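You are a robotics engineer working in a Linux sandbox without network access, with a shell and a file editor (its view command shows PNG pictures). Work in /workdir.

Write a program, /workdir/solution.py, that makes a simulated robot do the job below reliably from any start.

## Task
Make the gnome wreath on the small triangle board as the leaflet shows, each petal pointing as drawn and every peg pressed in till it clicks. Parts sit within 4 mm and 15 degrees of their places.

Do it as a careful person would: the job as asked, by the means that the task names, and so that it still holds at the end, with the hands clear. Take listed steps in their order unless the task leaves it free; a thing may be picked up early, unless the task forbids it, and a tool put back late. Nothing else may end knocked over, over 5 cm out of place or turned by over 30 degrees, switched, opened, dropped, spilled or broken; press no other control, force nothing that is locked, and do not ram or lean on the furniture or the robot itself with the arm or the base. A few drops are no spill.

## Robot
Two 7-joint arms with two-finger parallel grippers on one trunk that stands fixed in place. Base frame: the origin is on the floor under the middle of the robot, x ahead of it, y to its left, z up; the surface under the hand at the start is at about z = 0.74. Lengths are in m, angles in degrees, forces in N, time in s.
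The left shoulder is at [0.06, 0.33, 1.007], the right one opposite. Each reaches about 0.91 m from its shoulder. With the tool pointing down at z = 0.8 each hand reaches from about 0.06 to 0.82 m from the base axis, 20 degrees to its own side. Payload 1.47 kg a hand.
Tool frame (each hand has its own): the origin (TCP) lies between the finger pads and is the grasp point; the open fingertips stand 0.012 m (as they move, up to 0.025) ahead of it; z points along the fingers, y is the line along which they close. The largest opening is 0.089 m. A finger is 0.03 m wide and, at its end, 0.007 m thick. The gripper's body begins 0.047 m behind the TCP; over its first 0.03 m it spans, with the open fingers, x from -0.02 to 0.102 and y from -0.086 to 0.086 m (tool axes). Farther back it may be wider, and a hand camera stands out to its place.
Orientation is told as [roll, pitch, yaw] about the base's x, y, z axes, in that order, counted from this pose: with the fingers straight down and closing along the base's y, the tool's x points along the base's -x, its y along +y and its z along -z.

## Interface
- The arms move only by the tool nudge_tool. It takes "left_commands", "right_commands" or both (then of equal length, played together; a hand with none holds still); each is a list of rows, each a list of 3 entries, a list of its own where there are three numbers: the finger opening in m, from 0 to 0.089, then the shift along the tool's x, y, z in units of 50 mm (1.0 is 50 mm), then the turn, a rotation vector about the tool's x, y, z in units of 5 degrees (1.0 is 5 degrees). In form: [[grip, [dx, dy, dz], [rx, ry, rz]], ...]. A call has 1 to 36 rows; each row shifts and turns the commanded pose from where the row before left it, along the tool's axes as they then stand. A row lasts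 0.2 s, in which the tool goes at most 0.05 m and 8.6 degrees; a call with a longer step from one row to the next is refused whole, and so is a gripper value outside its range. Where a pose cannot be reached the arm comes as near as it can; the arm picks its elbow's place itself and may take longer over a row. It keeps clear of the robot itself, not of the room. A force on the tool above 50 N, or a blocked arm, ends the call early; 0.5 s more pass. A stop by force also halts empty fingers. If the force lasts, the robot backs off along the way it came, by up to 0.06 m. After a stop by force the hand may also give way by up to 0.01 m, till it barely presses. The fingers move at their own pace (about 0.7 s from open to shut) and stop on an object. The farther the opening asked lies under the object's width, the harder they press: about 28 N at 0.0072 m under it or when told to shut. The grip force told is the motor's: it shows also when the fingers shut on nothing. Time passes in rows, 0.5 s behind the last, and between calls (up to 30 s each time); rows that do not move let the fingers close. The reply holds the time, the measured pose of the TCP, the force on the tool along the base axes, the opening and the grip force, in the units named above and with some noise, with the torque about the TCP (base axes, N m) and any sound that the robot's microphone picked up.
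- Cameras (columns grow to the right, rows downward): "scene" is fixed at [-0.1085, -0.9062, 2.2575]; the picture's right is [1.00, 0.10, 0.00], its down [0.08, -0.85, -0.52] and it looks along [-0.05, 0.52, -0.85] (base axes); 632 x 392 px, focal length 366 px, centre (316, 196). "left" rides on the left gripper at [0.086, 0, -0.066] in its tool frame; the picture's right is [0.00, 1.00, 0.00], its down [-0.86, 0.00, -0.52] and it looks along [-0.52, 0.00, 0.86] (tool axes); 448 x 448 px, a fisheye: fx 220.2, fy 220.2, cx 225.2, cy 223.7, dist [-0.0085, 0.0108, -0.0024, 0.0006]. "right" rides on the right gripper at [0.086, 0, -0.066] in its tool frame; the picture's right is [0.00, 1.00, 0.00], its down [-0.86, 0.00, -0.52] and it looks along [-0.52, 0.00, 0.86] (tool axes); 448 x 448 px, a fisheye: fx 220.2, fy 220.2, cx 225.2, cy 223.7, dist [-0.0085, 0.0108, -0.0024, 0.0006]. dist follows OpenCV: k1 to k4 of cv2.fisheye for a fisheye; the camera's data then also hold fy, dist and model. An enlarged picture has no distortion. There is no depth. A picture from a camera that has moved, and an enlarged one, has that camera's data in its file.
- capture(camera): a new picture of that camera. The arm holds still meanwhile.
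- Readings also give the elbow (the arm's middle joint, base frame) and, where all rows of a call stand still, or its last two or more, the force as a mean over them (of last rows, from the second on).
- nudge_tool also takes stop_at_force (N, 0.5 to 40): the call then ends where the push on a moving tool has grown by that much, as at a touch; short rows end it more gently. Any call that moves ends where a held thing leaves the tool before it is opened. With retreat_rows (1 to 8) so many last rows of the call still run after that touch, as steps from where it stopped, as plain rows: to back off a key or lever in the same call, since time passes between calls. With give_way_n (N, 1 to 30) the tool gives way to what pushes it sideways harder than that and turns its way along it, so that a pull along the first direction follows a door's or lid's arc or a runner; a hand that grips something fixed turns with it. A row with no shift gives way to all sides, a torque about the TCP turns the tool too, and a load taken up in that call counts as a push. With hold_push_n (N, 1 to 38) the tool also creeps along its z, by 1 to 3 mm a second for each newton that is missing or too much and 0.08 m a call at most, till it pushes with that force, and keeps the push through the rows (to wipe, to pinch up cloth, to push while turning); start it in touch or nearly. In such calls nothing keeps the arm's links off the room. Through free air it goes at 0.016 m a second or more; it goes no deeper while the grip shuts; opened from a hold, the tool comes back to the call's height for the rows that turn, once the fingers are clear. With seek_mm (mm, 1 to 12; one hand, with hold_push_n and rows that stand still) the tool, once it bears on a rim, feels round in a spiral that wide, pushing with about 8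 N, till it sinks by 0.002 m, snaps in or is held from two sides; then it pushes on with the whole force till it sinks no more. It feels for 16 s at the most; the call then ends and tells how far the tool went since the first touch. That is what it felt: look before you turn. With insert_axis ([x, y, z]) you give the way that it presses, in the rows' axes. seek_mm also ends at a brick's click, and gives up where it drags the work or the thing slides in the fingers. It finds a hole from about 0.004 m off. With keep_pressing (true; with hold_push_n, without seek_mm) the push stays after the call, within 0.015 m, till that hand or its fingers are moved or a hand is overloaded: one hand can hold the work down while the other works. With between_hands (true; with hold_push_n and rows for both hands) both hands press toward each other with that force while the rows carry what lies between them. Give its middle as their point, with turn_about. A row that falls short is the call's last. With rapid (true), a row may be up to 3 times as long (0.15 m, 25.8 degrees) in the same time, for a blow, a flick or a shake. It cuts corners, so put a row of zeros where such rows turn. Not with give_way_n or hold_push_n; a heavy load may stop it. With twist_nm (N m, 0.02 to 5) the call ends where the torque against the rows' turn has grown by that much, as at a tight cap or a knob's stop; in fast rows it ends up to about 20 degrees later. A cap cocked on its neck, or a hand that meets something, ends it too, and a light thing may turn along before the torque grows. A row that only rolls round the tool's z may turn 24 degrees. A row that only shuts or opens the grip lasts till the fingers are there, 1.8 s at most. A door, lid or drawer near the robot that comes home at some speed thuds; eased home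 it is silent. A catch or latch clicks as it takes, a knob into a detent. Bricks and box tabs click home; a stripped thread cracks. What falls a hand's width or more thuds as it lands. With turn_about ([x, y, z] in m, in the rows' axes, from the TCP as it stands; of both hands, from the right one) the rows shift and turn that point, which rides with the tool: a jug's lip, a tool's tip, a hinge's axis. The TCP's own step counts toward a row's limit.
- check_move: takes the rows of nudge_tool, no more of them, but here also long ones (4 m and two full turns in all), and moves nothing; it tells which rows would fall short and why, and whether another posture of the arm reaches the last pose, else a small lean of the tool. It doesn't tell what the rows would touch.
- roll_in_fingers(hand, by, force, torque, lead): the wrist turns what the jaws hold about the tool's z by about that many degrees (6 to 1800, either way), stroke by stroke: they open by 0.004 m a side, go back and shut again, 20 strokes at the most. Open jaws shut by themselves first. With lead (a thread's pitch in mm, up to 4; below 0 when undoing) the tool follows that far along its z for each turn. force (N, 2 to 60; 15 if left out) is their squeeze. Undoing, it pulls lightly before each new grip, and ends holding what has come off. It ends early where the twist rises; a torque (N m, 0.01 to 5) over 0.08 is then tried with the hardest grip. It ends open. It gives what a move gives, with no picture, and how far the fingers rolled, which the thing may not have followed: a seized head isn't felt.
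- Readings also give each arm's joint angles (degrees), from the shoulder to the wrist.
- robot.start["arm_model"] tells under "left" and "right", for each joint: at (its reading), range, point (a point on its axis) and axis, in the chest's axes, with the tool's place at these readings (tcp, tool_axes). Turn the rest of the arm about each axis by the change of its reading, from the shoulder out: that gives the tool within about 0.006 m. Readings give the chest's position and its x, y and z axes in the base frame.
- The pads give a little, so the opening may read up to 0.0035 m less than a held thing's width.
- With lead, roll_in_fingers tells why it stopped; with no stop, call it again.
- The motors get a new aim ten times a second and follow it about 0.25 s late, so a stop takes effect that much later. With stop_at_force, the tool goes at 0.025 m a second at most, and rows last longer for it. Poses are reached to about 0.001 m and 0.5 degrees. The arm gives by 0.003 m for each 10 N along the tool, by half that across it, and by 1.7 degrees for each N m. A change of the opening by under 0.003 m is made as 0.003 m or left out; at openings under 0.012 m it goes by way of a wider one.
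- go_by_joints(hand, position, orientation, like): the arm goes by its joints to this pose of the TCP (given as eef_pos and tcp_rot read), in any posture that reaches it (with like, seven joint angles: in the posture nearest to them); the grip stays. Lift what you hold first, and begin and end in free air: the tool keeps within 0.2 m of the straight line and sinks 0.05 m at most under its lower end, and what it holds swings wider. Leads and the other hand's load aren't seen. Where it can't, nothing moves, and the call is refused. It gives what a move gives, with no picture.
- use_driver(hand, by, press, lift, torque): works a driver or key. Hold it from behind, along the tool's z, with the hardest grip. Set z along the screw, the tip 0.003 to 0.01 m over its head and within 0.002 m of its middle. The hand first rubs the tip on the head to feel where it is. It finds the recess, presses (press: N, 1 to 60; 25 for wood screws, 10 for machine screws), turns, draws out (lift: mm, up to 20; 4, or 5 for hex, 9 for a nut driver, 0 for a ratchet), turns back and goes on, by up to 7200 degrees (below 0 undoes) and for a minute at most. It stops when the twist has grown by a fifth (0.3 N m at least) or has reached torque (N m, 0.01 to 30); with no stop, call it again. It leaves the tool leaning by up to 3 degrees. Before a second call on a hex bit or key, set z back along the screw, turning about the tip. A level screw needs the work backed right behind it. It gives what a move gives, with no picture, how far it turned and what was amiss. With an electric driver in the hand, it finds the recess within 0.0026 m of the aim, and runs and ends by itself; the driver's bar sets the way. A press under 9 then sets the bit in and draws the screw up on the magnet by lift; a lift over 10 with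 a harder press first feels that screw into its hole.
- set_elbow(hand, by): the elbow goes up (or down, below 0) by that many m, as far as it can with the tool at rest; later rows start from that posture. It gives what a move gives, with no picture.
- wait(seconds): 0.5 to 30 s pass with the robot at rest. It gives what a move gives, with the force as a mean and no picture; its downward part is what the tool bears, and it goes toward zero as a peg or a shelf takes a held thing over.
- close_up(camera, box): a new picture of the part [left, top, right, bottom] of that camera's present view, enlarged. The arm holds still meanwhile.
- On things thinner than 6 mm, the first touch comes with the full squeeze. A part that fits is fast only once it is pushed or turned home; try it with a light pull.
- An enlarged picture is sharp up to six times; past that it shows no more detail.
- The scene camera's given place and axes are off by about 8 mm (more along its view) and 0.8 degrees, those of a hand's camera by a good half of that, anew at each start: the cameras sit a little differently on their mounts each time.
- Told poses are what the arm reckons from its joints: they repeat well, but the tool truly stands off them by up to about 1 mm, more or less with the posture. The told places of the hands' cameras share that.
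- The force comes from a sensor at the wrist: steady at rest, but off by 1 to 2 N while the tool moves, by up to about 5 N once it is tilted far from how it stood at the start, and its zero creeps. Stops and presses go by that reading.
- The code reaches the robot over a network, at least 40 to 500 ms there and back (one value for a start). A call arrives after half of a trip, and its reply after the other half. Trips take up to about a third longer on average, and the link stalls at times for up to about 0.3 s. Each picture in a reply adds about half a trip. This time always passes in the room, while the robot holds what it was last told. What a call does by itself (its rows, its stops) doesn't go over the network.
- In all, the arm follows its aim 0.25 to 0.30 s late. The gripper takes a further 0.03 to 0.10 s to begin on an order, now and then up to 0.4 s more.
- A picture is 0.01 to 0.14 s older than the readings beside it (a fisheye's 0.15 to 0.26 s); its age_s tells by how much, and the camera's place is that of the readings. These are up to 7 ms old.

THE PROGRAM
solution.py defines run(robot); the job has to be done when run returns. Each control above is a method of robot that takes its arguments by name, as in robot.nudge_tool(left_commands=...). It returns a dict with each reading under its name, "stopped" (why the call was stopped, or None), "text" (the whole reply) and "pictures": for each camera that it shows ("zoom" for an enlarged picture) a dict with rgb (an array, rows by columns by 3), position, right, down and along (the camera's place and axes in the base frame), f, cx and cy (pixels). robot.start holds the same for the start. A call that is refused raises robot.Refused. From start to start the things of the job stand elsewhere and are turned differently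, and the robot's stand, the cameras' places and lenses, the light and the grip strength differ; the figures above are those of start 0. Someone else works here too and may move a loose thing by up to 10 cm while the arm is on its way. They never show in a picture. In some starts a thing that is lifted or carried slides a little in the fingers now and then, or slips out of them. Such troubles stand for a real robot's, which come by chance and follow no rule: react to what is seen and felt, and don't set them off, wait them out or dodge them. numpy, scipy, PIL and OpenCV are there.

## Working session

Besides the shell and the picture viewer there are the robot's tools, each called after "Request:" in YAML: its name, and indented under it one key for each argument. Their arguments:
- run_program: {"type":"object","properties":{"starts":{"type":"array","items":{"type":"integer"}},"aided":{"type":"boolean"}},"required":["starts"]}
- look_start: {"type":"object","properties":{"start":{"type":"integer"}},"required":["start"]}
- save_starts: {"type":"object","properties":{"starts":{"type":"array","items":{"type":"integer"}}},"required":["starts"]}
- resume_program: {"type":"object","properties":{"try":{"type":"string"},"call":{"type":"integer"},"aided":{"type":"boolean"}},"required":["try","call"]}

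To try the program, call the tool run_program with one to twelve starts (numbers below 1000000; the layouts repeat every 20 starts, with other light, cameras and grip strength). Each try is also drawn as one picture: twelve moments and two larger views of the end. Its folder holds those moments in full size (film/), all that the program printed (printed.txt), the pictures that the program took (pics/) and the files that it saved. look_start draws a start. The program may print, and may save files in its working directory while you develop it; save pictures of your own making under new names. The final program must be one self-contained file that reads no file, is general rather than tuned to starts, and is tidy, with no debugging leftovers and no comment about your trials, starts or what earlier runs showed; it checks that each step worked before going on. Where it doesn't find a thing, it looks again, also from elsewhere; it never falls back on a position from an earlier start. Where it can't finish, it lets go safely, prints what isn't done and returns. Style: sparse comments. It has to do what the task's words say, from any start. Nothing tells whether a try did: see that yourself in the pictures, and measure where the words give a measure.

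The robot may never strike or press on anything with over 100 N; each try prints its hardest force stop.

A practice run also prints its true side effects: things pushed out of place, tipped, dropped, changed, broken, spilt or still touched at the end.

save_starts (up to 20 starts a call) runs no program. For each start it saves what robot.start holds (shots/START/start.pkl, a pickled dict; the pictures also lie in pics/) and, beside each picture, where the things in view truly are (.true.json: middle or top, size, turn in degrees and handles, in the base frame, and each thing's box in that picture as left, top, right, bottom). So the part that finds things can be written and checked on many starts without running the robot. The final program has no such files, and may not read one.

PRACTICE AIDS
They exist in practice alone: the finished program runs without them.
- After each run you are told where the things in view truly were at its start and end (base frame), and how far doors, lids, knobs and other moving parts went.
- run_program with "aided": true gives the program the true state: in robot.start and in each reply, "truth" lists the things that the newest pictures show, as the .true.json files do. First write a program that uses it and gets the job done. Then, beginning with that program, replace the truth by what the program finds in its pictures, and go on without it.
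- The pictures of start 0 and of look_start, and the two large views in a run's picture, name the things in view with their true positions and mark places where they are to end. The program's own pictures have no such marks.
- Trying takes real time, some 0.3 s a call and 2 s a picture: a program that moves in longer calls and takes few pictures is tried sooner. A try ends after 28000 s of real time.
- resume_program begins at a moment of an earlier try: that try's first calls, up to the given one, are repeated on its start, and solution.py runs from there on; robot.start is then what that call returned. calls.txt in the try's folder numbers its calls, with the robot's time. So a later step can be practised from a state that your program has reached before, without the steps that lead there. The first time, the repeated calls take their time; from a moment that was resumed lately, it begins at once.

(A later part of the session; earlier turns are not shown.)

```bash
cd /workdir && cat src/l_job.py
```

```text
# ---------------------------------------------------------------- the job

# What a part can do between the shut fingers: slide along them and turn about their closing line.
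PINCHED = (1, 0.02, 1, 0.005, 1, 0.02)
PINCH = 0.018 * Z


def fit_in_hand(part, grasp, width, views):
    """The part's pose in the tool's frame, from pictures in that frame."""
    solid, expected = part.solid.squashed(grasp.G[:3, 1], np.clip(width / grasp.width, 0.7, 1)), inv(grasp.G)
    slid = [turn @ expected for turn in turned(Y, (0, -5, 5, -11, 11, -18, 18), PINCH)]
    fit = best_fit(solid, slid, views, [], freedom=PINCHED, pivot=PINCH)
    if fit.score < 0.5 or part.kind in BALLS:
        chance = np.random.default_rng(0)
        upsets = chance.normal(0, [0.005, 0.001, 0.005, 0.15, 0.5, 0.3], (120, 6))
        starts = [fit.T] + [shift(PINCH) @ twist(upset) @ shift(-PINCH) @ expected for upset in upsets]
        other = best_fit(solid, starts, views, [])
        if other.merit > fit.merit + (0.5 if part.kind in BALLS else 0.2 * abs(fit.merit)):
            return other
    return fit


class Job:
    def __init__(self, robot):
        self.hands = Hands(robot)
        self.scene = None
        self.doubts = []
        self.failures = []
        self.to_fill = list(PLACES)

    # ---- moving about

    def travel(self, arm, goal, rest=0):
        """Goes up, across and down to the goal."""
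        if arm.is_twisted and goal is not arm.rest:
            self.make_way(arm)
        level = self.scene.headroom(np.linspace(arm.aim[:3, 3], goal[:3, 3], 12)) + (0.05 if arm.part else 0)
        stops = [arm.aim] + [shift(Z * max(level - T[2, 3], 0)) @ T for T in (arm.aim, goal)] + [goal]
        legs = [arm.path(start, end) for start, end in zip(stops, stops[1:]) if not np.allclose(start, end, atol=1e-4)]
        if not (arm.play(sum(legs, []) + [goal] * rest) and arm.is_at(goal, 0.025, 6 * DEG)):
            raise Setback(f"the {arm.side} hand didn't get where it was sent")

    def make_way(self, arm):
        if not arm.is_at(arm.rest, 0.02):
            self.travel(arm, arm.rest)
        arm.park()

    def feel_in(self, arm, goal, last):
        """Goes to the goal, the last stretch by touch."""
        arm.move(shift(unit(arm.aim[:3, 3] - goal[:3, 3]) * last) @ goal, step=0.025)
        arm.move(goal, step=0.005, stop_at_force=8)
        if not arm.is_at(goal, 4 * MM, 4 * DEG):
            raise Setback(f'the {arm.side} hand met something on its way in')

    # ---- finding things

    def get_bearings(self):
        board = find_board(self.hands)
        views, boards = [], []
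        for arm in self.hands:
            arm.other.park()
            slanted, upright = slanted_views(arm, board[:3, 3]), scan_side(arm, board)
            boards.append(calibrate(arm, slanted + upright, board))
            views += upright
        self.scene = Scene(pose(boards[0][:3, :3], np.mean(boards, axis=0)[:3, 3]))
        self.take_stock(views)

    def take_stock(self, views):
        scene = self.scene
        scene.parts = [part for part in scene.parts if part.state == 'placed']
        scene.check_holders(views)
        self.doubts = scene.search(views, apply(scene.kit, [0.07, 0, 0]), np.array([0.29, 0.56]), scene.wanting())

    def survey(self):
        views = []
        for arm in self.hands:
            self.make_way(arm.other)
            self.make_way(arm)
            views += scan_side(arm, self.scene.kit)
        self.take_stock(views)

    def circle(self, spot, radius):
        arm = self.hands.left if spot[1] > 0 else self.hands.right
        arm = arm.other if arm.part else arm
        self.make_way(arm.other)
        if arm.is_twisted:
            self.make_way(arm)
        level = self.scene.headroom(spot[None])
        arm.opening = FULL_OPEN
        self.travel(arm, arm.upright(np.r_[spot[:2], level], arm.sign * (290 if arm.q[6] > 0 else 10) * DEG))
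        return arm.circle(spot, radius, level)

    def look_for(self, kind, spot, radius):
        """Searches round the spot; tells whether such a part was found."""
        known = len(self.scene.parts)
        self.doubts = self.scene.search(self.circle(spot, radius), spot, radius * np.ones(2), [kind])[:1] + self.doubts
        return len(self.scene.parts) > known

    def find(self, kind):
        """Looks closely where such a part may be, else at the whole table again."""
        for k, (doubted, spot) in enumerate(self.doubts):
            if doubted == kind:
                del self.doubts[:k + 1]
                return self.look_for(kind, spot, 0.1)
        self.survey()

    def examine(self, part):
        """Looks at the part from all round, or for it if it is gone."""
        scene = self.scene
        if part.state != 'dropped':
            views = self.circle(part.middle, part.solid.radius + 0.03)
            fit, sure = scene.refit(part.kind, [part.T], views, part)
            if sure:
                change = inv(part.T) @ fit.T
                if np.linalg.norm(change[:3, 3]) > 5 * MM or angle(change[:3, 2], Z) > 10 * DEG:
                    part.state = 'loose'
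                part.T, part.examined = fit.T, True
                return
        scene.parts.remove(part)
        if not self.look_for(part.kind, part.middle, 0.14) and part.state == 'dropped':
            self.survey()

    def locate_board(self, arm, place):
        """Finds the board anew, since it creeps over the tray."""
        scene = self.scene
        view = arm.look(apply(scene.board, place[:3, 3] / 2), 0.16)
        screens = [(part.solid, arm.T @ inv(arm.grasp.G) if part is arm.part else part.T) for part in scene.parts]
        fit = track(BOARD, scene.board, [view], screens, (8, 5, 3, 2), LEVEL)
        scene.move_board(fit.T)

    # ---- handling parts

    def fetch(self, planner, parts):
        choice = planner.pick(parts)[1]
        if choice is None:
            raise Setback(f'no grasp fits a {planner.kind}')
        part, arm, grasp, tool = choice
        if part.examined:
            self.pick(part, arm, grasp, inv(part.T) @ tool)
        else:
            self.examine(part)

    def pick(self, part, arm, grasp, G):
        self.make_way(arm.other)
        part.misses.append(grasp.G)
        arm.opening = grasp.opening
        self.travel(arm, part.T @ G @ shift(-0.07 * Z), rest=2)
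        part.examined = False
        self.last_look(arm, part)
        way = self.scene.way_out(part)[0]
        self.feel_in(arm, part.T @ G, 0.03)
        self.grip(arm, part, grasp, part.T @ G)
        for step in (0.025 * way, 0.025 * way):
            if not arm.move(shift(step) @ arm.aim, step=0.005, stop_at_force=12):
                part.state, part.T = 'loose', arm.T @ inv(arm.grasp.G)
                part.misses.append(grasp.G)
                self.let_go(arm)
                raise Setback(f'the {part.kind} is caught on something')

    def last_look(self, arm, part):
        view, things = arm.look(part.middle, part.solid.radius + 0.02), self.scene.things(part.middle, 0.1, part)
        fit = track(part.solid, part.T, [view], things, freedom=LEVEL)
        if fit.score < EVIDENCE[part.kind][0] / len(part.misses) ** 0.5:
            raise Setback(f"the {part.kind} isn't where it was")
        part.T = fit.T

    def grip(self, arm, part, grasp, tool):
        arm.set_opening(0)
        if not max(0.3 * grasp.width - MM, 0.5 * MM) < arm.width < grasp.width + 5 * MM:
            arm.set_opening(grasp.opening)
            raise Setback(f"the fingers didn't close on the {part.kind} as meant")
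        arm.part, arm.grasp = part, grasp._replace(G=grasp.G @ shift((inv(tool) @ arm.T)[:3, 3] * [1, 0, 1]))
        part.state, part.examined = 'held', False
        part.misses.pop()

    def let_go(self, arm):
        arm.part = None
        arm.set_opening(max(arm.width, arm.grasp.width) + 11 * MM)
        arm.back_off(0.06)

    def set_down(self, arm, planner):
        part, tool = arm.part, planner.free_spot(arm)
        self.make_way(arm.other)
        self.travel(arm, shift(Z * 2 * part.solid.radius) @ tool)
        arm.move(tool, step=0.005, stop_at_force=4)
        part.state, part.T, part.examined = 'loose', arm.T @ inv(arm.grasp.G), False
        self.let_go(arm)

    def show(self, holder):
        """The other hand's pictures of the held part from three sides, in the holder's frame."""
        looker, solid = holder.other, holder.part.solid
        shown = [pose(tool_rotation(holder.sign * yaw * DEG, -holder.sign * 55 * DEG * X), MEETING) for yaw in (55, 115, 175)]
        if holder.is_twisted:
            self.make_way(holder)
        shown = shown[::-1] if holder.q[6] > -60 * DEG else shown
        self.travel(holder, shown[0])
        looker.opening = FULL_OPEN
        self.travel(looker, looker.facing(apply(shown[0], 0.025 * Z), looker.sign * 90 * DEG, 0.17 + solid.radius,
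                                          15 * DEG, -looker.sign * 60 * DEG * X), rest=2)
        views = []
        for T in shown:
            if views:
                holder.move(T, rest=2)
            middle = apply(holder.T @ inv(holder.grasp.G), solid.middle)
            views.append(looker.look(middle, solid.radius + 0.025).relative_to(holder.T))
        self.make_way(looker)
        return views

    def inspect(self, holder):
        """Measures how the part sits in the fingers; tells whether it was made out."""
        part = holder.part
        fit = fit_in_hand(part, holder.grasp, holder.width, self.show(holder))
        part.examined = fit.score > EVIDENCE[part.kind][0]
        if part.examined:
            holder.grasp = holder.grasp._replace(G=inv(fit.T))
        return part.examined

    def hand_over(self, giver, grasp, T):
        taker, part = giver.other, giver.part
        self.travel(giver, T @ giver.grasp.G, rest=1)
        tool = giver.T @ inv(giver.grasp.G) @ grasp.G
        part.misses.append(grasp.G)
        part.examined = False
        taker.opening = grasp.opening
        self.travel(taker, tool @ shift(-0.17 * Z))
        try:
            self.feel_in(taker, tool, 0.04)
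            self.grip(taker, part, grasp, tool)
        except Setback:
            taker.back_off(0.17)
            self.make_way(taker)
            raise
        self.let_go(giver)
        giver.back_off(0.1)
        self.make_way(giver)

    def press(self, arm, place, tool):
        """Presses the held part in at its place and lets go of it."""
        scene, hands, part = self.scene, self.hands, arm.part
        G = inv(scene.board) @ tool
        part.examined = False
        self.failures.append(arm)
        self.travel(arm, HOVER @ scene.board @ G, rest=2)
        self.locate_board(arm, place)
        goal = scene.board @ G
        self.feel_in(arm, shift((PEG + 3 * MM) * Z) @ goal, 0.025)
        caught, down = hands.clicks - hands.pops, (-goal[2, :3]).tolist()
        arm.play([arm.aim] * 3, hold_push_n=28, seek_mm=5, insert_axis=down)
        if hands.clicks - hands.pops <= caught and arm.T[2, 3] > goal[2, 3] + 7 * MM:
            raise Setback(f"the {part.kind} didn't find its hole")
        part.state, part.T = 'loose', goal @ inv(arm.grasp.G)
        self.let_go(arm)
        if hands.clicks - hands.pops <= caught:
            self.tamp(arm, part)
        if hands.clicks - hands.pops <= caught:
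            raise Setback(f"the {part.kind} didn't click in")
        part.state = 'placed'

    def tamp(self, arm, part):
        """Pushes the part down with the shut fingers."""
        arm.set_opening(0)
        height = part.solid.pieces[-2 if part.kind == 'snowflake' else 0][:, 2].max() + fingertip(0)
        for x in {'brim': (-0.04, 0.04), 'white petal': (-0.007,), 'red petal': (-0.007,)}.get(part.kind, (0,)):
            tool = pose(tool_rotation(yaw_and_lean(arm.aim)[0]), apply(part.T, [x, 0, height]))
            arm.move(shift(0.025 * Z) @ tool, step=0.025)
            arm.move(tool, step=0.005, stop_at_force=4)
            arm.play([arm.aim] * 5, hold_push_n=38)
            arm.back_off(0.025)

    # ---- the order of things

    def in_the_way(self, kind, place):
        return [part for part in self.scene.parts if part.state == 'loose' and len(part.misses) < 4
                and self.scene.gap_to(part, [(kind, place)]) < 0.012]

    def planner(self, kind, place=None):
        place = next(T for other, T in PLACES if other == kind) if place is None else place
        return Planner(self.hands, self.scene, kind, place, self.failures)

    def carry_on(self, holder, kind, place):
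        """Takes the next action with a held part; tells whether the place is filled."""
        part = holder.part
        planner = self.planner(part.kind, place if part.kind == kind else None)
        if part.kind == kind and not self.in_the_way(kind, place) and (part.examined or self.inspect(holder)):
            cost, tool = planner.seating(holder, holder.grasp)
            if tool is not None and cost <= planner.regrasping(holder, holder.grasp):
                self.press(holder, place, tool)
                return True
            choice = planner.hand_over(holder)[1]
            if choice is not None:
                self.hand_over(holder, *choice)
                return False
        self.set_down(holder, planner)
        return False

    def advance(self, kind, place):
        """Takes the next action toward filling this place; tells whether it is filled."""
        for arm in self.hands:
            if arm.part:
                return self.carry_on(arm, kind, place)
        dropped = [part for part in self.scene.parts if part.state == 'dropped']
        blocking = sorted(self.in_the_way(kind, place), key=lambda part: part.kind == kind)[:1]
        parts = blocking or [part for part in self.scene.parts if part.kind == kind and part.state != 'placed']
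        if dropped:
            self.examine(dropped[0])
        elif parts:
            self.fetch(self.planner(parts[0].kind, place if parts[0].kind == kind else None), parts)
        else:
            self.find(kind)
        return False

    def recover(self):
        """Notes what was dropped and gets the hands clear of the things."""
        for arm in self.hands:
            if arm.part and arm.width < 0.5 * MM:
                part, arm.part = arm.part, None
                spot = np.r_[arm.T[:2, 3], self.scene.table + 0.02]
                part.state, part.T = 'dropped', shift(spot - part.solid.middle)
        for arm in self.hands:
            if arm.T[2, 3] < self.scene.table + 0.14:
                arm.move(shift(0.05 * (Z if arm.part else -arm.aim[:3, 2])) @ arm.aim, step=0.01)

    def fill(self, kind, place):
        self.failures = []
        for _ in range(40):
            try:
                self.recover()
                if self.advance(kind, place):
                    return
            except Setback as setback:
                print(f'{setback}; trying again')
        raise Setback(f'too many tries at a {kind}')

    def build(self):
        self.get_bearings()
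        for kind, places in STEPS:
            places = list(places)
            while places:
                place = places.pop(int(np.argmin([len(self.in_the_way(kind, place)) for place in places])))
                self.fill(kind, place)
        for arm in self.hands:
            self.make_way(arm)


def run(robot):
    Job(robot).build()
```

```bash
cd /workdir && cat src/c_arm.py src/d_camera.py src/e_track.py
```

```text
# ---------------------------------------------------------------- arms

FULL_OPEN = 0.089
REST_JOINTS = [-35, -22, 0, 124, 0, 78, -125]


def roll_between(start, goal):
    return wrap(yaw_and_lean(goal)[0] - yaw_and_lean(start)[0])


def straight_way(start, goal, roll, count):
    (yaw, lean), last_lean = yaw_and_lean(start), yaw_and_lean(goal)[1]
    return [pose(tool_rotation(yaw + s * roll, lean + s * (last_lean - lean)), (1 - s) * start[:3, 3] + s * goal[:3, 3])
            for s in np.arange(1, count + 1) / count]


class Setback(Exception):
    """A step that didn't work as meant."""


class Kinematics:
    def __init__(self, model, chest):
        self.zero = np.radians(model['at'])
        self.limits = np.radians(model['range'])
        self.points = apply(chest, model['point'])
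        self.axes = unit(np.array(model['axis']) @ chest[:3, :3].T)
        self.tool = chest @ pose(rot(rotvec(np.array(model['tool_axes']).T)), model['tcp'])
        self.shoulder = self.points[0]

    def forward(self, q):
        R, t = np.eye(3), np.zeros(3)
        points, axes = np.empty((7, 3)), np.empty((7, 3))
        for k in range(7):
            points[k], axes[k] = R @ self.points[k] + t, R @ self.axes[k]
            R = R @ rot(self.axes[k] * (q[k] - self.zero[k]))
            t = points[k] - R @ self.points[k]
        return pose(R, t) @ self.tool, points, axes

    def solve(self, goal, q):
        """Joint angles near q that reach the goal, or None. The wrist's roll is left unlimited."""
        low, high = np.r_[self.limits[:6, 0] + 0.06, -np.inf], np.r_[self.limits[:6, 1] - 0.06, np.inf]
        for _ in range(25):
            T, points, axes = self.forward(q)
            error = np.r_[goal[:3, 3] - T[:3, 3], 0.3 * rotvec(goal[:3, :3] @ T[:3, :3].T)]
            if np.linalg.norm(error) < MM:
                return q
            J = np.r_[np.cross(axes, T[:3, 3] - points).T, 0.3 * axes.T]
            for _ in range(2):
                step = J.T @ np.linalg.solve(J @ J.T + 2e-4 * np.eye(6), error)
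                J = J * ~((q <= low) & (step < 0) | (q >= high) & (step > 0))
            q = np.clip(q + step * min(1.0, 0.5 / np.abs(step).max()), low, high)
        return None


class Arm:
    def __init__(self, hands, side):
        self.hands, self.side = hands, side
        self.sign = 1 if side == 'left' else -1
        start = hands.robot.start
        chest = pose(np.array(start['chest axes']).T, start['chest position'])
        self.kin = Kinematics(start['arm_model'][side], chest)
        self.mount, self.cast = CAMERA_MOUNT, np.zeros(3)
        self.opening = FULL_OPEN
        self.read(start)
        self.aim = self.T
        self.part = self.grasp = None
        self.rest = pose(tool_rotation(self.sign * 90 * DEG), [0.36, self.sign * 0.54, 1.05])

    @property
    def other(self):
        return self.hands.left if self.side == 'right' else self.hands.right

    def read(self, reply):
        self.T = pose(from_rpy(reply[self.side + '_tcp_rot']), reply[self.side + '_eef_pos'])
        self.q = np.radians(reply[self.side + '_joint angles'])
        self.width = reply[self.side + '_grip_width']
        self.force = np.array(reply[self.side + '_force'])

    def joints_at(self, goal, start, q):
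        """The joint angles after the straight way from start to goal, with no limit to the wrist's roll."""
        for T in straight_way(start, goal, 0, 3):
            q = self.kin.solve(T, q)
            if q is None:
                return None
        return q + np.eye(7)[6] * self.sign * roll_between(start, goal)

    def strain(self, T):
        """How awkward the pose is for this arm; infinite out of reach."""
        q = self.joints_at(T, self.rest, np.radians(REST_JOINTS))
        if q is None:
            return np.inf
        elbow, wrist, roll = np.degrees([q[3], q[5], abs(wrap(q[6]))])
        return (max(roll - 125, 0) / 30) ** 2 + (max(50 - elbow, elbow - 155, 0) / 15) ** 2 + (max(15 - wrist, wrist - 140, 0) / 25) ** 2

    def path(self, start, goal, step=0.04):
        """Poses on the straight way to the goal, rolling the way that the wrist allows."""
        roll, length = roll_between(start, goal), np.linalg.norm(goal[:3, 3] - start[:3, 3])
        lean = np.linalg.norm(yaw_and_lean(goal)[1] - yaw_and_lean(start)[1])
        if np.hypot(roll, lean) > 10 * DEG or length > 0.15:
            q = self.joints_at(goal, self.aim, self.q)
            wrist = self.q[6] + self.sign * roll if q is None else q[6]
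            if abs(wrist) > 185 * DEG:
                roll -= 2 * np.pi * np.sign(wrist) * self.sign
        return straight_way(start, goal, roll, int(np.ceil(max(length / step, np.hypot(roll, lean) / (8 * DEG), 1))))

    def rows(self, poses):
        rows, last = [], self.aim
        for T in poses:
            step = inv(last) @ T
            rows.append([self.opening, (step[:3, 3] / 0.05).tolist(), (rotvec(step) / (5 * DEG)).tolist()])
            last = T
        return rows

    def play(self, poses, **options):
        """Sends the poses as rows; tells whether they all ran without a stop."""
        for batch in (poses[k:k + 36] for k in range(0, len(poses), 36)):
            reply = self.hands.call('nudge_tool', **{self.side + '_commands': self.rows(batch)}, **options)
            # The rows are steps from the robot's own aim, which can only be guessed from the readings.
            upset = reply['stopped'] or 'out of reach' in reply['text'] or 'hold_push_n' in options
            self.aim = self.T if upset else blend(batch[-1], self.T, 0.4)
            if self.part and self.width < 0.5 * MM:
                raise Setback(f'the {self.part.kind} slipped out')
            if reply['stopped']:
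                return False
        return True

    def is_at(self, T, distance=3 * MM, turn=2 * DEG):
        error = inv(self.T) @ T
        return np.linalg.norm(error[:3, 3]) < distance and np.linalg.norm(rotvec(error)) < turn

    def move(self, goal, step=0.04, rest=0, **options):
        return self.play(self.path(self.aim, goal, step) + [goal] * rest, **options)

    def back_off(self, distance):
        return self.move(self.aim @ shift(-distance * Z), step=0.025)

    def set_opening(self, opening):
        self.opening = float(np.clip(opening, 0, FULL_OPEN))
        return self.play([self.aim] * 3)

    def look(self, target, radius):
        """An enlarged picture of what lies within radius of the target."""
        q = apply(inv(self.T @ self.mount), target)
        lens = self.hands.robot.start['pictures'][self.side]
        centre = np.array([lens['cx'], lens['cy']])
        half = np.clip(lens['f'] * np.arctan(radius / np.linalg.norm(q)), 38, 135)
        offset = unit(q[:2]) * min(lens['f'] * angle(q, Z), 180)
        while np.hypot(*(np.abs(offset) + half)) > 243 or np.abs(offset).max() + half > 218:
            offset, half = 0.99 * offset, max(0.97 * half, 38)
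        box = [int(v) for v in np.r_[centre + offset - half, centre + offset + half]]
        reply = self.hands.call('close_up', camera=self.side, box=box)
        hands = [(arm.T, arm.width) for arm in (self, self.other)]
        return View(reply['pictures']['zoom'], self.side, self.T, self.mount, hands, self.cast)

    def facing(self, target, yaw, distance, slant, lean=(0, 0, 0)):
        """The tool pose that puts the target this far from the camera, slant off the tool's axis."""
        R = tool_rotation(yaw, lean)
        seen = CAMERA_MOUNT[:3, 3] + distance * np.array([-np.sin(slant), 0, np.cos(slant)])
        return pose(R, target - R @ seen)

    def bearing(self, point):
        d = point - self.kin.shoulder
        return np.arctan2(d[1], d[0])

    def upright(self, point, yaw):
        """The upright tool pose nearest to the point within easy reach."""
        out = (point - self.kin.shoulder) * [1, 1, 0]
        return pose(tool_rotation(yaw), point - out + unit(out) * np.clip(np.linalg.norm(out), 0.24, 0.665))

    def fly_over(self, eyes):
        """Pictures straight down from these places, at the yaw that reaches them best."""
        def poses(yaw):
            return [eye - tool_rotation(yaw) @ CAMERA_MOUNT[:3, 3] for eye in eyes]

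        def strain(yaw):
            out = np.linalg.norm((poses(yaw) - self.kin.shoulder)[:, :2], axis=1)
            return max(0, out.max() - 0.62) + max(0, 0.28 - out.min()) + 0.01 * abs(wrap(yaw - yaw_and_lean(self.aim)[0]))

        yaw = min(self.sign * np.arange(0, 271, 30) * DEG, key=strain)
        views = []
        for point in poses(yaw):
            self.move(self.upright(point, yaw), rest=2)
            views.append(self.look((self.T @ self.mount)[:3, 3] - 0.3 * Z, 0.16))
        return views

    def circle(self, target, radius, level, count=5):
        """Pictures from all round the target, taken by rolling the tool above it."""
        yaws = self.sign * np.linspace(10, 290, count) * DEG
        views = []
        for yaw in yaws[::-1] if self.q[6] > 0 else yaws:
            self.move(self.upright(np.r_[target[:2], level], yaw), rest=2)
            views.append(self.look(target, radius))
        return views

    @property
    def is_twisted(self):
        return abs(self.q[2]) > 55 * DEG or self.q[1] < -50 * DEG

    def park(self):
        """Goes out of the way and sets the elbow upright, which drifts from move to move."""
        if not self.is_at(self.rest, 0.02):
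            self.move(self.rest)
        if np.abs(self.q - np.radians(REST_JOINTS)).max() > 30 * DEG:
            self.hands.call('go_by_joints', hand=self.side, position=self.rest[:3, 3].tolist(),
                            orientation=to_rpy(self.rest), like=REST_JOINTS)
            self.aim = self.T


class Hands:
    def __init__(self, robot):
        self.robot = robot
        self.clicks = self.pops = 0
        self.left, self.right = Arm(self, 'left'), Arm(self, 'right')

    def __iter__(self):
        return iter((self.left, self.right))

    def call(self, control, **arguments):
        reply = getattr(self.robot, control)(**arguments)
        if 'left_eef_pos' in reply:
            for arm in self:
                arm.read(reply)
        heard = str(reply.get('heard'))
        self.clicks += heard.count('snap') + heard.count('click')
        self.pops += heard.count('pop')
        return reply


# ---------------------------------------------------------------- cameras

CAMERA_MOUNT = pose(np.array([Y, [-0.8557, 0, -0.5175], [-0.5175, 0, 0.8557]]).T, [0.086, 0, -0.066])

# From the logarithms of the colours to brightness, red over green and green over blue.
TONES = np.array([[0.2, 1, 0], [0.4, -1, 1], [0.4, 0, -1]], np.float32)


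class View:
    """An undistorted picture from a hand's camera, with both hands as they stood."""

    def __init__(self, picture, side, tool, mount, hands, cast=(0, 0, 0)):
        self.rgb = np.ascontiguousarray(picture['rgb'])
        self.f = picture['f']
        self.centre = np.array([picture['cx'], picture['cy']]) - 0.5
        self.side, self.tool, self.hands, self.cast = side, tool, hands, cast
        self.size = np.array(self.rgb.shape[1::-1])
        self.set_mount(mount)

    def set_mount(self, mount):
        self.T = self.tool @ mount
        self.eye = self.T[:3, 3]

    def relative_to(self, T):
        """Moves the view into this frame."""
        mount = inv(self.tool) @ self.T
        self.tool, self.hands = inv(T) @ self.tool, [(inv(T) @ tool, width) for tool, width in self.hands]
        self.set_mount(mount)
        return self

    def local(self, points):
        return (points - self.eye) @ self.T[:3, :3]

    def project(self, points):
        q = self.local(points)
        return self.f * q[..., :2] / np.maximum(q[..., 2:], 1e-3) + self.centre

    def rays(self, pixels):
        q = (np.asarray(pixels) - self.centre) / self.f
        return np.concatenate([q, np.ones_like(q[..., :1])], axis=-1) @ self.T[:3, :3].T

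    def on_level(self, pixels, z):
        d = self.rays(pixels)
        return self.eye + d * (z - self.eye[2]) / np.minimum(d[..., 2:], -1e-3)

    @cached_property
    def light(self):
        return cv2.GaussianBlur(self.rgb.astype(np.float32), (0, 0), 0.8) + 8

    @property
    def tones(self):
        return (np.log(self.light) @ TONES - self.cast).astype(np.float32)

    def sample(self, picture, points):
        pixels = self.project(points).astype(np.float32).reshape(len(points), -1, 2)
        values = cv2.remap(picture, pixels, None, cv2.INTER_LINEAR, borderMode=cv2.BORDER_REPLICATE)
        return values.reshape(points.shape[:-1] + picture.shape[2:])

    def tones_at(self, points):
        return np.log(self.sample(self.light, points[None])[0]) @ TONES - self.cast

    def holds(self, pixels, margin=0):
        return np.all((pixels >= margin) & (pixels <= self.size - 1 - margin), axis=-1)


def dark_dots(view, diameter):
    """Middles of the dark dots of about this many pixels across on a pale grey ground."""
    smooth = cv2.GaussianBlur(view.rgb.astype(np.float32), (0, 0), 0.7)
    size = 2 * int(diameter * 1.1) + 3
    ground = cv2.morphologyEx(smooth, cv2.MORPH_CLOSE, cv2.getStructuringElement(cv2.MORPH_ELLIPSE, (size, size)))
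    depth = 1 - smooth[..., 2] / (ground[..., 2] + 1)
    labels, _ = ndimage.label((depth > 0.3) & (ground[..., 2] > 0.7 * ground[..., 0]) & (ground[..., 2] > 35))
    dots = []
    for k, (rows, cols) in enumerate(ndimage.find_objects(labels)):
        blob = labels[rows, cols] == k + 1
        if not 0.12 * diameter ** 2 < blob.sum() < 2.5 * diameter ** 2 or blob.mean() < 0.5:
            continue
        top, left = max(rows.start - 2, 0), max(cols.start - 2, 0)
        weight = np.clip((depth[top:rows.stop + 2, left:cols.stop + 2] - 0.12) / 0.35, 0, 1)
        row, col = ndimage.center_of_mass(weight)
        dots.append((left + col, top + row))
    return np.array(dots).reshape(-1, 2)


def match_pattern(points, pattern, tolerance):
    """The level pose that lays the most pattern points on the points, and how many it lays."""
    found, model = points[:, 0] + 1j * points[:, 1], pattern[:, 0] + 1j * pattern[:, 1]
    i, j = np.triu_indices(len(found), 1)
    a, b = np.nonzero(np.abs(model[:, None] - model) > 0.07)
    m, n = np.nonzero(np.abs(np.abs(found[i] - found[j])[:, None] - np.abs(model[a] - model[b])) < tolerance)
    if not len(m):
        return None, 0
    turn = np.exp(1j * np.angle((found[j] - found[i])[m] / (model[b] - model[a])[n]))
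    origin = (found[i] + found[j])[m] / 2 - turn * (model[a] + model[b])[n] / 2
    laid = origin[:, None] + turn[:, None] * model
    miss = cKDTree(points[:, :2]).query(np.stack([laid.real, laid.imag], -1), distance_upper_bound=tolerance)[0]
    k = np.argmin(np.minimum(miss, tolerance).sum(1))
    T = pose(rot(Z * np.angle(turn[k])), [origin[k].real, origin[k].imag, points[0, 2]])
    return T, int((miss[k] < tolerance).sum())


def colour_cast(views, board):
    """The tint that a camera gives the grey board."""
    spots = apply(board, np.array([(x, y, 0) for x in range(-30, 31, 10) for y in range(-130, 60, 10)]) * MM)
    tones = [view.tones_at(spots)[view.holds(view.project(spots))] for view in views]
    return np.median(np.vstack(tones), axis=0) * [0, 1, 1]


# ---------------------------------------------------------------- fitting a shape to pictures

def in_sight(view, points, screens):
    """Which points the picture shows, past the hands and the screens (pairs of solid and pose)."""
    seen = view.holds(view.project(points), 3)
    way = np.linalg.norm(points - view.eye, axis=1)
    for solid, T in [(gripper(width), T) for T, width in view.hands] + screens:
        back = inv(T)
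        seen &= solid.entry(apply(back, view.eye), apply(back, points)) > 1 - 1.5 * MM / way
    return seen


def nearest_edges(view, points, normals, contrasts, span):
    """How far along each normal the likeliest edge lies, and how clear it is."""
    pixel = np.median(np.linalg.norm(view.project(points + MM * normals) - view.project(points), axis=1))
    step = max(0.7 / pixel, 0.35) * MM
    marks = np.arange(-int(span / step) - 2, int(span / step) + 3) * step
    along = np.cross(normals, unit(points - view.eye))[:, None] * np.array([[-2], [0], [2]]) * step
    light = view.sample(view.light, (points[:, None] + along)[:, :, None] + normals[:, None, None] * marks[:, None])
    tones = light / light.mean((1, 2), keepdims=True) @ TONES
    change = np.gradient(tones.mean(1), axis=1)
    rise = np.maximum(-np.einsum('ijk,ik->ij', change, contrasts), 0) + 0.35 * np.linalg.norm(change, axis=-1)
    rise -= np.linalg.norm(tones[:, 2] - tones[:, 0], axis=-1) / 8
    rise *= 0.5 * MM / step
    before, here, after = rise[:, :-2], rise[:, 1:-1], rise[:, 2:]
    peaks = np.where((here >= before) & (here > after), np.maximum(here - 0.005, 0), 0)
    best = np.arange(len(points)), (peaks * np.exp(-(marks[1:-1] / span) ** 2)).argmax(1)
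    fine = (after - before)[best] / np.maximum(2 * (2 * here - before - after)[best], 1e-6)
    return marks[1:-1][best[1]] + step * np.clip(fine, -1, 1), peaks[best] / (peaks[best] + 0.03)


def outline_edges(solid, T, views, screens, span, swell=0.0):
    found, spacing = [np.zeros((0, 8))], max(solid.radius / 25, 1.5 * MM)
    for view in views:
        points, normals, contrasts = solid.outline(apply(inv(T), view.eye), spacing)
        points, normals = apply(T, points + swell * normals), normals @ T[:3, :3].T
        seen = in_sight(view, points + MM * normals, screens)
        if seen.any():
            offsets, clear = nearest_edges(view, points[seen], normals[seen], contrasts[seen], span)
            found.append(np.c_[points[seen], normals[seen], offsets, clear])
    found = np.vstack(found)
    return found[:, :3], found[:, 3:6], found[:, 6], found[:, 7]


ANY_WAY, LEVEL = (1, 1, 1, 1, 1, 1), (1, 1, 0, 0, 0, 1)
Fit = namedtuple('Fit', 'T score merit')


def track(solid, T, views, screens, spans=(4, 3, 2, 1.5), freedom=ANY_WAY, pivot=None):
    """The pose near T whose outline lies on the pictures' edges, with the share of it that does.

    Blur makes outlines swell or shrink, which is fitted as a seventh unknown.
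    """
    stiffness = np.diag(np.r_[np.repeat([0.3, 3e-5], 3) / (np.square(freedom) + 1e-8), 10])
    pivot, total = apply(T, solid.middle) if pivot is None else pivot, np.zeros(7)
    for span in np.array(spans) * MM:
        points, normals, offsets, clear = outline_edges(solid, T, views, screens, span, total[6])
        if len(points) < 12:
            return Fit(T, 0.0, -np.inf)
        J = np.c_[normals, np.cross(points - pivot - total[:3], normals), np.ones(len(points))]
        step = np.zeros(7)
        for softness in (1, 0.5, 0.3, 0.25):
            weights = clear / (1 + ((offsets - J @ step) / (softness * span)) ** 2) ** 2
            step = np.linalg.solve(J.T * weights @ J + stiffness, J.T * weights @ offsets - stiffness @ total)
        matches = clear * np.exp(-((offsets - J @ step) / MM) ** 2)
        T = shift(pivot + total[:3]) @ twist(step) @ shift(-pivot - total[:3]) @ T
        total += step
    return Fit(T, matches.mean(), (matches - 0.2).sum() / len(views))


def best_fit(solid, starts, views, screens, penalty=lambda T: 0, **limits):
    """Tracks from many starts and drops the worse ones round by round."""
    for spans in ((5, 3.5), (3, 2), (2, 1.5)):
        fits = [track(solid, T, views, screens, spans, **limits) for T in starts]
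        fits.sort(key=lambda fit: penalty(fit.T) - fit.merit)
        starts = [fit.T for fit in fits[:max(len(fits) // 4, 3)]]
    return fits[0]
```

```bash
cd /workdir && cat src/f_models.py src/g_scan.py src/h_setup.py
```

```text
# ---------------------------------------------------------------- the kit and its parts
# Sizes are in millimetres. The board's frame has its origin on top, between the brim's holes,
# with y toward the tip. A part's frame has its origin at the foot, with the peg along -z.

TABLE_HEIGHT = 0.74
TABLE = -22.2 * MM
PEG = 11 * MM
LEAF_ROOT, LEAF_TIP = np.array([6.5, 0, 15.1]), np.array([84.0, 0, 49.0])
LEAF_AXIS = unit(LEAF_TIP - LEAF_ROOT)
LEAF_NORMAL = np.cross(LEAF_AXIS, Y)


def peg(x=0):
    return lathe((-11.2, 0.7), (-7.7, 3), (2, 3), sides=12, at=(x, 0))


def ball(radius, height):
    return directions(140) * radius * 1.008 + height * Z


def petal(colour):
    sections = [(0, 7, 3), (0.22, 15.5, 3.8), (0.36, 19.5, 4.2), (0.5, 21.5, 4.1), (0.64, 20, 3.8),
                (0.78, 15.5, 2.7), (0.9, 8.6, 1.5), (1, 1.2, 0.5)]
    ring = lathe((0, 1), sides=8)
    leaf = np.vstack([LEAF_ROOT + s * (LEAF_TIP - LEAF_ROOT) + ring[:, :1] * wide * Y + ring[:, 1:2] * thick * LEAF_NORMAL
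                      for s, wide, thick in sections])
    return Solid(lathe((0, 8.5), (22.6, 8.5)), leaf, peg(), contrasts=[colour, colour, WHITE])


def snowflake():
    arm = box((-2.7, 2.7), (0, 24), (0.8, 3.6))
    twigs = [box((-1.9, 1.9), (0, 7.4), (0.8, 3.6)) @ rot(Z * side).T + 15 * Y for side in (-1, 1)]
    blue = [piece @ rot(Z * k * 60 * DEG).T for k in range(6) for piece in [arm] + twigs]
    knob = lathe((1, 7.3), (10.5, 7.3), (14, 6.3), (16.8, 3.6), (17.8, 0.1))
    return Solid(*blue, knob, peg(), contrasts=[BLUE] * 18 + [WHITE] * 2)


def brim():
    body = np.vstack([box((-82.5, 82.5), (-12, 12), (35, 34)), box((-83.5, 83.5), (-15.5, 15.5), (6, 30)),
                      box((-79, 79), (-12, 12), (0, 1))])
    return Solid(body, peg(-40), peg(40))


SOLIDS = {
    'white petal': petal(WHITE),
    'red petal': petal(RED),
    'brim': brim(),
    'nose': Solid(ball(20.8, 20.5), peg(), contrasts=[PEACH, WHITE]),
    'pompom': Solid(ball(19.4, 24), lathe((0, 6), (10, 6)), peg()),
    'snowflake': snowflake(),
}


def seat(x, y, z=0, turn=0):
    return pose(rot(Z * turn * DEG), np.array([x, y, z]) * MM)


def row(turn, *spots):
    return [seat(side * x, y, turn=turn) for x, y in spots for side in ((1, -1) if x else (1,))]


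# The leaflet's steps, in their order.
STEPS = [
    ('white petal', row(-90, (0, -146), (44, -134), (88, -121))),
    ('white petal', row(-90, (22, -94), (66, -81))),
    ('brim', [seat(0, 0)]),
    ('nose', [seat(0, -43)]),
    ('white petal', row(-90, (54, -41))),
    ('red petal', row(90, (23, 75))),
    ('red petal', row(90, (0, 35), (46, 35))),
    ('pompom', [seat(0, 182)]),
    ('snowflake', [seat(0, 0, 35)]),
]
PLACES = [(kind, place) for kind, places in STEPS for place in places]

HOLES = np.array([T[:3, 3] for kind, T in PLACES if kind not in ('brim', 'snowflake')] + [X * 0.04, X * -0.04])

HOLDERS = (
    [('white petal', seat(x, -259.8, 1, -90)) for x in range(-135, 136, 54)]
    + [('white petal', seat(x, -366.8, 1, -90)) for x in range(-108, 109, 54)]
    + [('red petal', seat(x, 336, 1, 90)) for x in range(-120, 121, 60)]
    + [('brim', seat(55, 270.5, 1)), ('nose', seat(-105, 270.5, 1)),
       ('pompom', seat(-110, 193, 1)), ('snowflake', seat(110, 193, 1))])

HOLDER_HOLES = np.array([apply(T, X * x) for kind, T in HOLDERS for x in ((-0.04, 0.04) if kind == 'brim' else (0,))])

BOARD = Solid(np.vstack([lathe((-13, 10), (0, 10), at=at) for at in ((118, -150.6), (-118, -150.6), (7, 188), (-7, 188))]))

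RACKS = Solid(
    box((-164.5, 164.5), (-451, 428), (-22, -13)),
    box((-148, 148), (-273, -247), (-13, 1)), box((-148, 148), (-298.5, -292), (-13, 27.5)),
    box((-121, 121), (-380, -354), (-13, 1)), box((-121, 121), (-405.5, -399), (-13, 27.5)),
    box((-133, 133), (323, 349), (-13, 1)), box((-133, 133), (368, 374.5), (-13, 27.5)),
    box((-125, 125), (257.5, 284), (-13, 1)),
    box((-123, -97), (180, 206), (-13, 1)), box((97, 123), (180, 206), (-13, 1)))

# The least share of its outline and of its colour that the pictures must show of a part.
EVIDENCE = {'white petal': (0.4, 0.5), 'red petal': (0.4, 0.6), 'brim': (0.45, 0.7), 'nose': (0.3, 0.7),
            'pompom': (0.28, 0.6), 'snowflake': (0.3, 0.4)}


def has_colour(kind, tones):
    red, yellow = tones[..., 1], tones[..., 2]
    if kind == 'red petal':
        return red > 0.7
    if kind == 'snowflake':
        return (red < -0.08) & (yellow < -0.04)
    if kind == 'nose':
        return (red > 0.12) & (red < 0.6) & (red - yellow > -0.07)
    return (np.abs(red) < 0.13) & (np.abs(yellow) < 0.2)


# ---------------------------------------------------------------- finding things

def edge_map(view, level, cell, low, high):
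    """The picture's edge directions as laid on a level plane, and that map's corner."""
    height = view.eye[2] - level
    low = np.maximum(np.minimum(low, view.eye[:2] + 1.5 * (low - view.eye[:2])), view.eye[:2] - height)
    high = np.minimum(np.maximum(high, view.eye[:2] + 1.5 * (high - view.eye[:2])), view.eye[:2] + height)
    if np.any(high - low < 10 * cell):
        return None
    spots = np.dstack(np.meshgrid(np.arange(low[0], high[0], cell), np.arange(low[1], high[1], cell), [level]))
    soft = cv2.GaussianBlur(view.tones, (0, 0), 1.3 * cell * view.f / height)
    flat = view.sample(soft @ np.float32([[1, 0], [0, 1.2], [0, 1.2]]), spots)
    slopes = np.dstack([cv2.Sobel(flat, -1, 1, 0), cv2.Sobel(flat, -1, 0, 1)]) / np.float32(8 * cell / MM)
    size = np.linalg.norm(slopes, axis=-1) + 1e-6
    peak = cv2.dilate(size, np.ones((5, 5), np.uint8))
    seen = view.holds(view.project(spots), 2) & (np.linalg.norm(spots - view.eye, axis=-1) < 1.42 * height)
    slopes *= (seen * (size / peak) ** 1.2 / np.hypot(size, 0.02))[..., None]
    return slopes, np.dstack([(slopes ** 2).sum(-1), seen]).astype(np.float32), low


def edge_cloud(views, low, high, table, cell):
    """Points in space where the pictures agree on an edge: a sweep of level planes."""
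    maps = [(view.eye, edge_map(view, table, cell, low, high)) for view in views]
    size = np.ceil((high - low) / cell).astype(int)
    best, heights = np.zeros((2, size[1], size[0]), np.float32)
    for z in table + np.arange(-1.5, 85, 1.5) * MM:
        total, tally = np.zeros((size[1], size[0], 4), np.float32), np.zeros((size[1], size[0], 2), np.float32)
        for eye, (slopes, counts, corner) in (entry for entry in maps if entry[1]):
            scale = (eye[2] - table) / (eye[2] - z)
            offset = (eye[:2] + scale * (low - eye[:2]) - corner) / cell
            first = np.clip(-offset / scale, 0, size).astype(int)
            last = np.clip((counts.shape[1::-1] - offset) / scale, 0, size).astype(int)
            if np.all(last > first):
                M = np.c_[scale * np.eye(2), offset + scale * first]
                for source, target in ((slopes, total), (counts, tally)):
                    target[first[1]:last[1], first[0]:last[0]] += cv2.warpAffine(
                        source, M, (last - first).tolist(), flags=cv2.INTER_LINEAR | cv2.WARP_INVERSE_MAP)
        pairs = tally[..., 1] * (tally[..., 1] - 1)
        agreement = cv2.GaussianBlur((np.einsum('ijk,ijk->ij', total, total) - tally[..., 0]) / (pairs + 4), (0, 0), 0.8)
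        heights[agreement > best] = z
        best = np.maximum(best, agreement)
    rows, cols = np.nonzero((best > 0.17) & (best > 0.87 * cv2.dilate(best, np.ones((3, 3), np.uint8))))
    return np.c_[low[0] + cell * cols, low[1] + cell * rows, heights[rows, cols]]


def clumps(points, gap, least):
    """The groups of at least so many points that hang together, the largest first."""
    pairs = cKDTree(points).query_pairs(gap, output_type='ndarray')
    links = coo_matrix((np.ones(len(pairs)), pairs.T), shape=(len(points),) * 2)
    labels = connected_components(links, directed=False)[1]
    counts = np.bincount(labels)
    return [points[labels == k] for k in np.argsort(-counts) if counts[k] >= least]


@lru_cache(maxsize=None)
def outlines(solid):
    """The solid's silhouette from every side, padded to one length, with weights."""
    sides = directions(250)
    found = [solid.outline(solid.middle + 0.25 * side, solid.radius / 10)[0] - solid.middle for side in sides]
    count = max(map(len, found))
    return (sides, np.array([np.resize(points, (count, 3)) for points in found]),
            np.array([np.arange(count) < len(points) for points in found]))


def guesses(solid, cloud, clump, table, starts=500):
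    """Poses whose silhouettes from above lie along the cloud, at the clump; the best first."""
    cell, chance = 2 * MM, np.random.default_rng(len(cloud))
    low = cloud.min(0) - 0.02
    grid = np.full(np.ceil((cloud.max(0) + 0.02 - low) / cell).astype(int), -1)
    grid[tuple(((cloud - low) / cell).astype(int).T)] = np.arange(len(cloud))
    nearest = grid[tuple(ndimage.distance_transform_edt(grid < 0, return_distances=False, return_indices=True))]
    sides, shapes, valid = outlines(solid)
    seeds = clump[chance.integers(len(clump), size=60)]
    seeds = np.array([cloud[np.linalg.norm(cloud - seed, axis=1) < solid.radius].mean(0) for seed in seeds])
    p = seeds[chance.integers(60, size=starts)] + chance.normal(0, 4 * MM, (starts, 3))
    R = Rotation.from_quat(chance.normal(size=(starts, 4))).as_matrix()
    for k, soft in enumerate(np.geomspace(8 * MM, 1.8 * MM, 18)):
        side = (R[:, 2] @ sides.T).argmax(1)
        points = shapes[side] @ R.transpose(0, 2, 1) + p[:, None]
        cells = np.clip(((points - low) / cell).astype(int), 0, np.array(grid.shape) - 1)
        pull = cloud[nearest[cells[..., 0], cells[..., 1], cells[..., 2]]] - points
        match = valid[side] / (1 + (pull ** 2).sum(-1) / soft ** 2)
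        sunk = np.maximum(table - (points[..., 2]).min(1), 0)
        merit = (match - 0.45 * valid[side]).sum(1) - sunk / MM
        weights = (match ** 2 / (match ** 2).sum(1, keepdims=True))[..., None]
        centre = (weights * points).sum(1)
        arms = points - centre[:, None]
        spread = (weights * arms).transpose(0, 2, 1) @ arms
        inertia = np.trace(spread, axis1=1, axis2=2)[:, None, None] * np.eye(3) - spread + 1e-6 * np.eye(3)
        turn = np.linalg.solve(inertia, (weights * np.cross(arms, pull)).sum(1)[..., None])[..., 0]
        step = Rotation.from_rotvec(1.5 * turn).as_matrix()
        R, p = step @ R, (step @ (p - centre)[..., None])[..., 0] + centre + 1.5 * (weights * pull).sum(1)
        keep = np.argsort(-merit)[:len(p) // 2 if k in (3, 7) else len(p)]
        R, p = R[keep], p[keep]
    return [pose(r, middle - r @ solid.middle) for r, middle in zip(R, p)]


def alike(solid, A, B, tolerance):
    """Whether the solid fills much the same space at both poses."""
    probes = np.vstack([piece[[0, len(piece) // 2, -1]] for piece in solid.pieces])
    return solid.distance(apply(inv(B) @ A, probes)).max() < tolerance


def colour_share(kind, T, views, screens):
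    """How much of what the pictures show at this pose has the part's colour."""
    points = apply(T, SOLIDS[kind].skin[::5])
    votes = [[False]]
    for view in views:
        seen = points[in_sight(view, points, screens)]
        if len(seen):
            votes.append(has_colour(kind, view.tones_at(seen)))
    return np.concatenate(votes).mean()


def beside_colour(kind, cloud, views):
    """The cloud's points that most pictures show next to the part's colour."""
    votes, counts = np.zeros((2, len(cloud)))
    for view in views if len(cloud) else []:
        size = 2 * int(2.5 * MM * view.f / (view.eye[2] - cloud[0, 2]) + 0.5) + 1
        mask = cv2.medianBlur(has_colour(kind, view.tones).astype(np.uint8), 3)
        seen = view.holds(view.project(cloud))
        if seen.any():
            votes[seen] += view.sample(cv2.dilate(mask, np.ones((size, size), np.uint8)), cloud[seen, None])[:, 0]
            counts[seen] += 1
    return cloud[votes > 0.6 * counts]


def from_above(views, point):
    return [view for view in views if angle(view.eye - point, Z) < 42 * DEG and view.holds(view.project(point), 10)]


def distinct(solid, poses, count):
    chosen = []
    for T in poses:
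        if len(chosen) < count and not any(alike(solid, T, other, 4 * MM) for other in chosen):
            chosen.append(T)
    return chosen


# ---------------------------------------------------------------- getting one's bearings

def holes_seen(view, board):
    return dark_dots(view, 6.5 * MM * view.f / np.linalg.norm(view.eye - board[:3, 3]))


def find_board(hands):
    """The board's rough pose, from the pattern of its holes."""
    for x, y in ((0.45, 0), (0.45, 0.18), (0.45, -0.18), (0.6, 0), (0.35, 0.1), (0.35, -0.1)):
        arm = hands.left if y >= 0 else hands.right
        guess = shift([x, y, TABLE_HEIGHT - TABLE])
        arm.other.park()
        arm.move(arm.facing(guess[:3, 3], arm.sign * 90 * DEG, 0.38, 20 * DEG), rest=2)
        view = arm.look(guess[:3, 3], 0.25)
        dots = holes_seen(view, guess)
        if len(dots) >= 10:
            board, count = max((match_pattern(view.on_level(dots, guess[2, 3] + rise), HOLES, 4 * MM)
                                for rise in (0, -0.015, 0.015)), key=lambda match: match[1])
            if count >= 12:
                return board
    raise Setback("the board isn't in sight")


def slanted_views(arm, target):
    away = heading(arm.bearing(target))
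    views = []
    for turn, lean in ((20, 0 * Z), (110, 25 * away), (110, -25 * away), (200, 30 * np.cross(away, Z))):
        arm.move(arm.facing(target, arm.bearing(target) + arm.sign * turn * DEG, 0.24, 15 * DEG, lean * DEG), rest=2)
        views.append(arm.look(target, 0.16))
    return views


def scan_side(arm, kit):
    """Pictures straight down over this arm's half of the table."""
    side = arm.sign * np.sign(kit[1, 1])
    views = []
    for lane, x in enumerate((0.21, 0.09, -0.03, -0.15)):
        eyes = [apply(kit, [x + 0.025 * (-1) ** k, side * (0.06 * (1 - lane % 2) + 0.12 * k), 0.29]) for k in range(5)]
        views += arm.fly_over(eyes[::-1] if lane % 2 else eyes)
    return views


def calibrate(arm, views, board):
    """Fits the camera's seat on the hand and its tint; returns the board's pose as this arm sees it."""
    dots = [holes_seen(view, board) for view in views]

    def level(x):
        return pose(rot(Z * x[9]), x[6:9])

    def misses(x, pairs):
        for view in views:
            view.set_mount(CAMERA_MOUNT @ twist(x))
        errors = [(view.project(apply(level(x), holes)) - pixels).ravel() for view, holes, pixels in pairs]
        return np.concatenate(errors + [x[:3] / 0.02, x[3:6] / 0.05])

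    x = np.r_[np.zeros(6), board[:3, 3], rotvec(board)[2]]
    for tolerance in (18, 10, 4, 2):
        pairs = []
        for view, pixels in zip(views, dots):
            miss, nearest = cKDTree(view.on_level(pixels, x[8])).query(apply(level(x), HOLES))
            pairs.append((view, HOLES[miss < tolerance * MM], pixels[nearest[miss < tolerance * MM]]))
        x = least_squares(misses, x, loss='soft_l1', f_scale=0.3, x_scale=1e-3, args=(pairs,)).x
        misses(x, pairs)
    if sum(len(holes) for _, holes, _ in pairs) < 40:
        raise Setback("too few of the board's holes are seen")
    arm.mount, arm.cast = CAMERA_MOUNT @ twist(x), colour_cast(views[:4], level(x))
    for view in views:
        view.cast = arm.cast
    return level(x)
```

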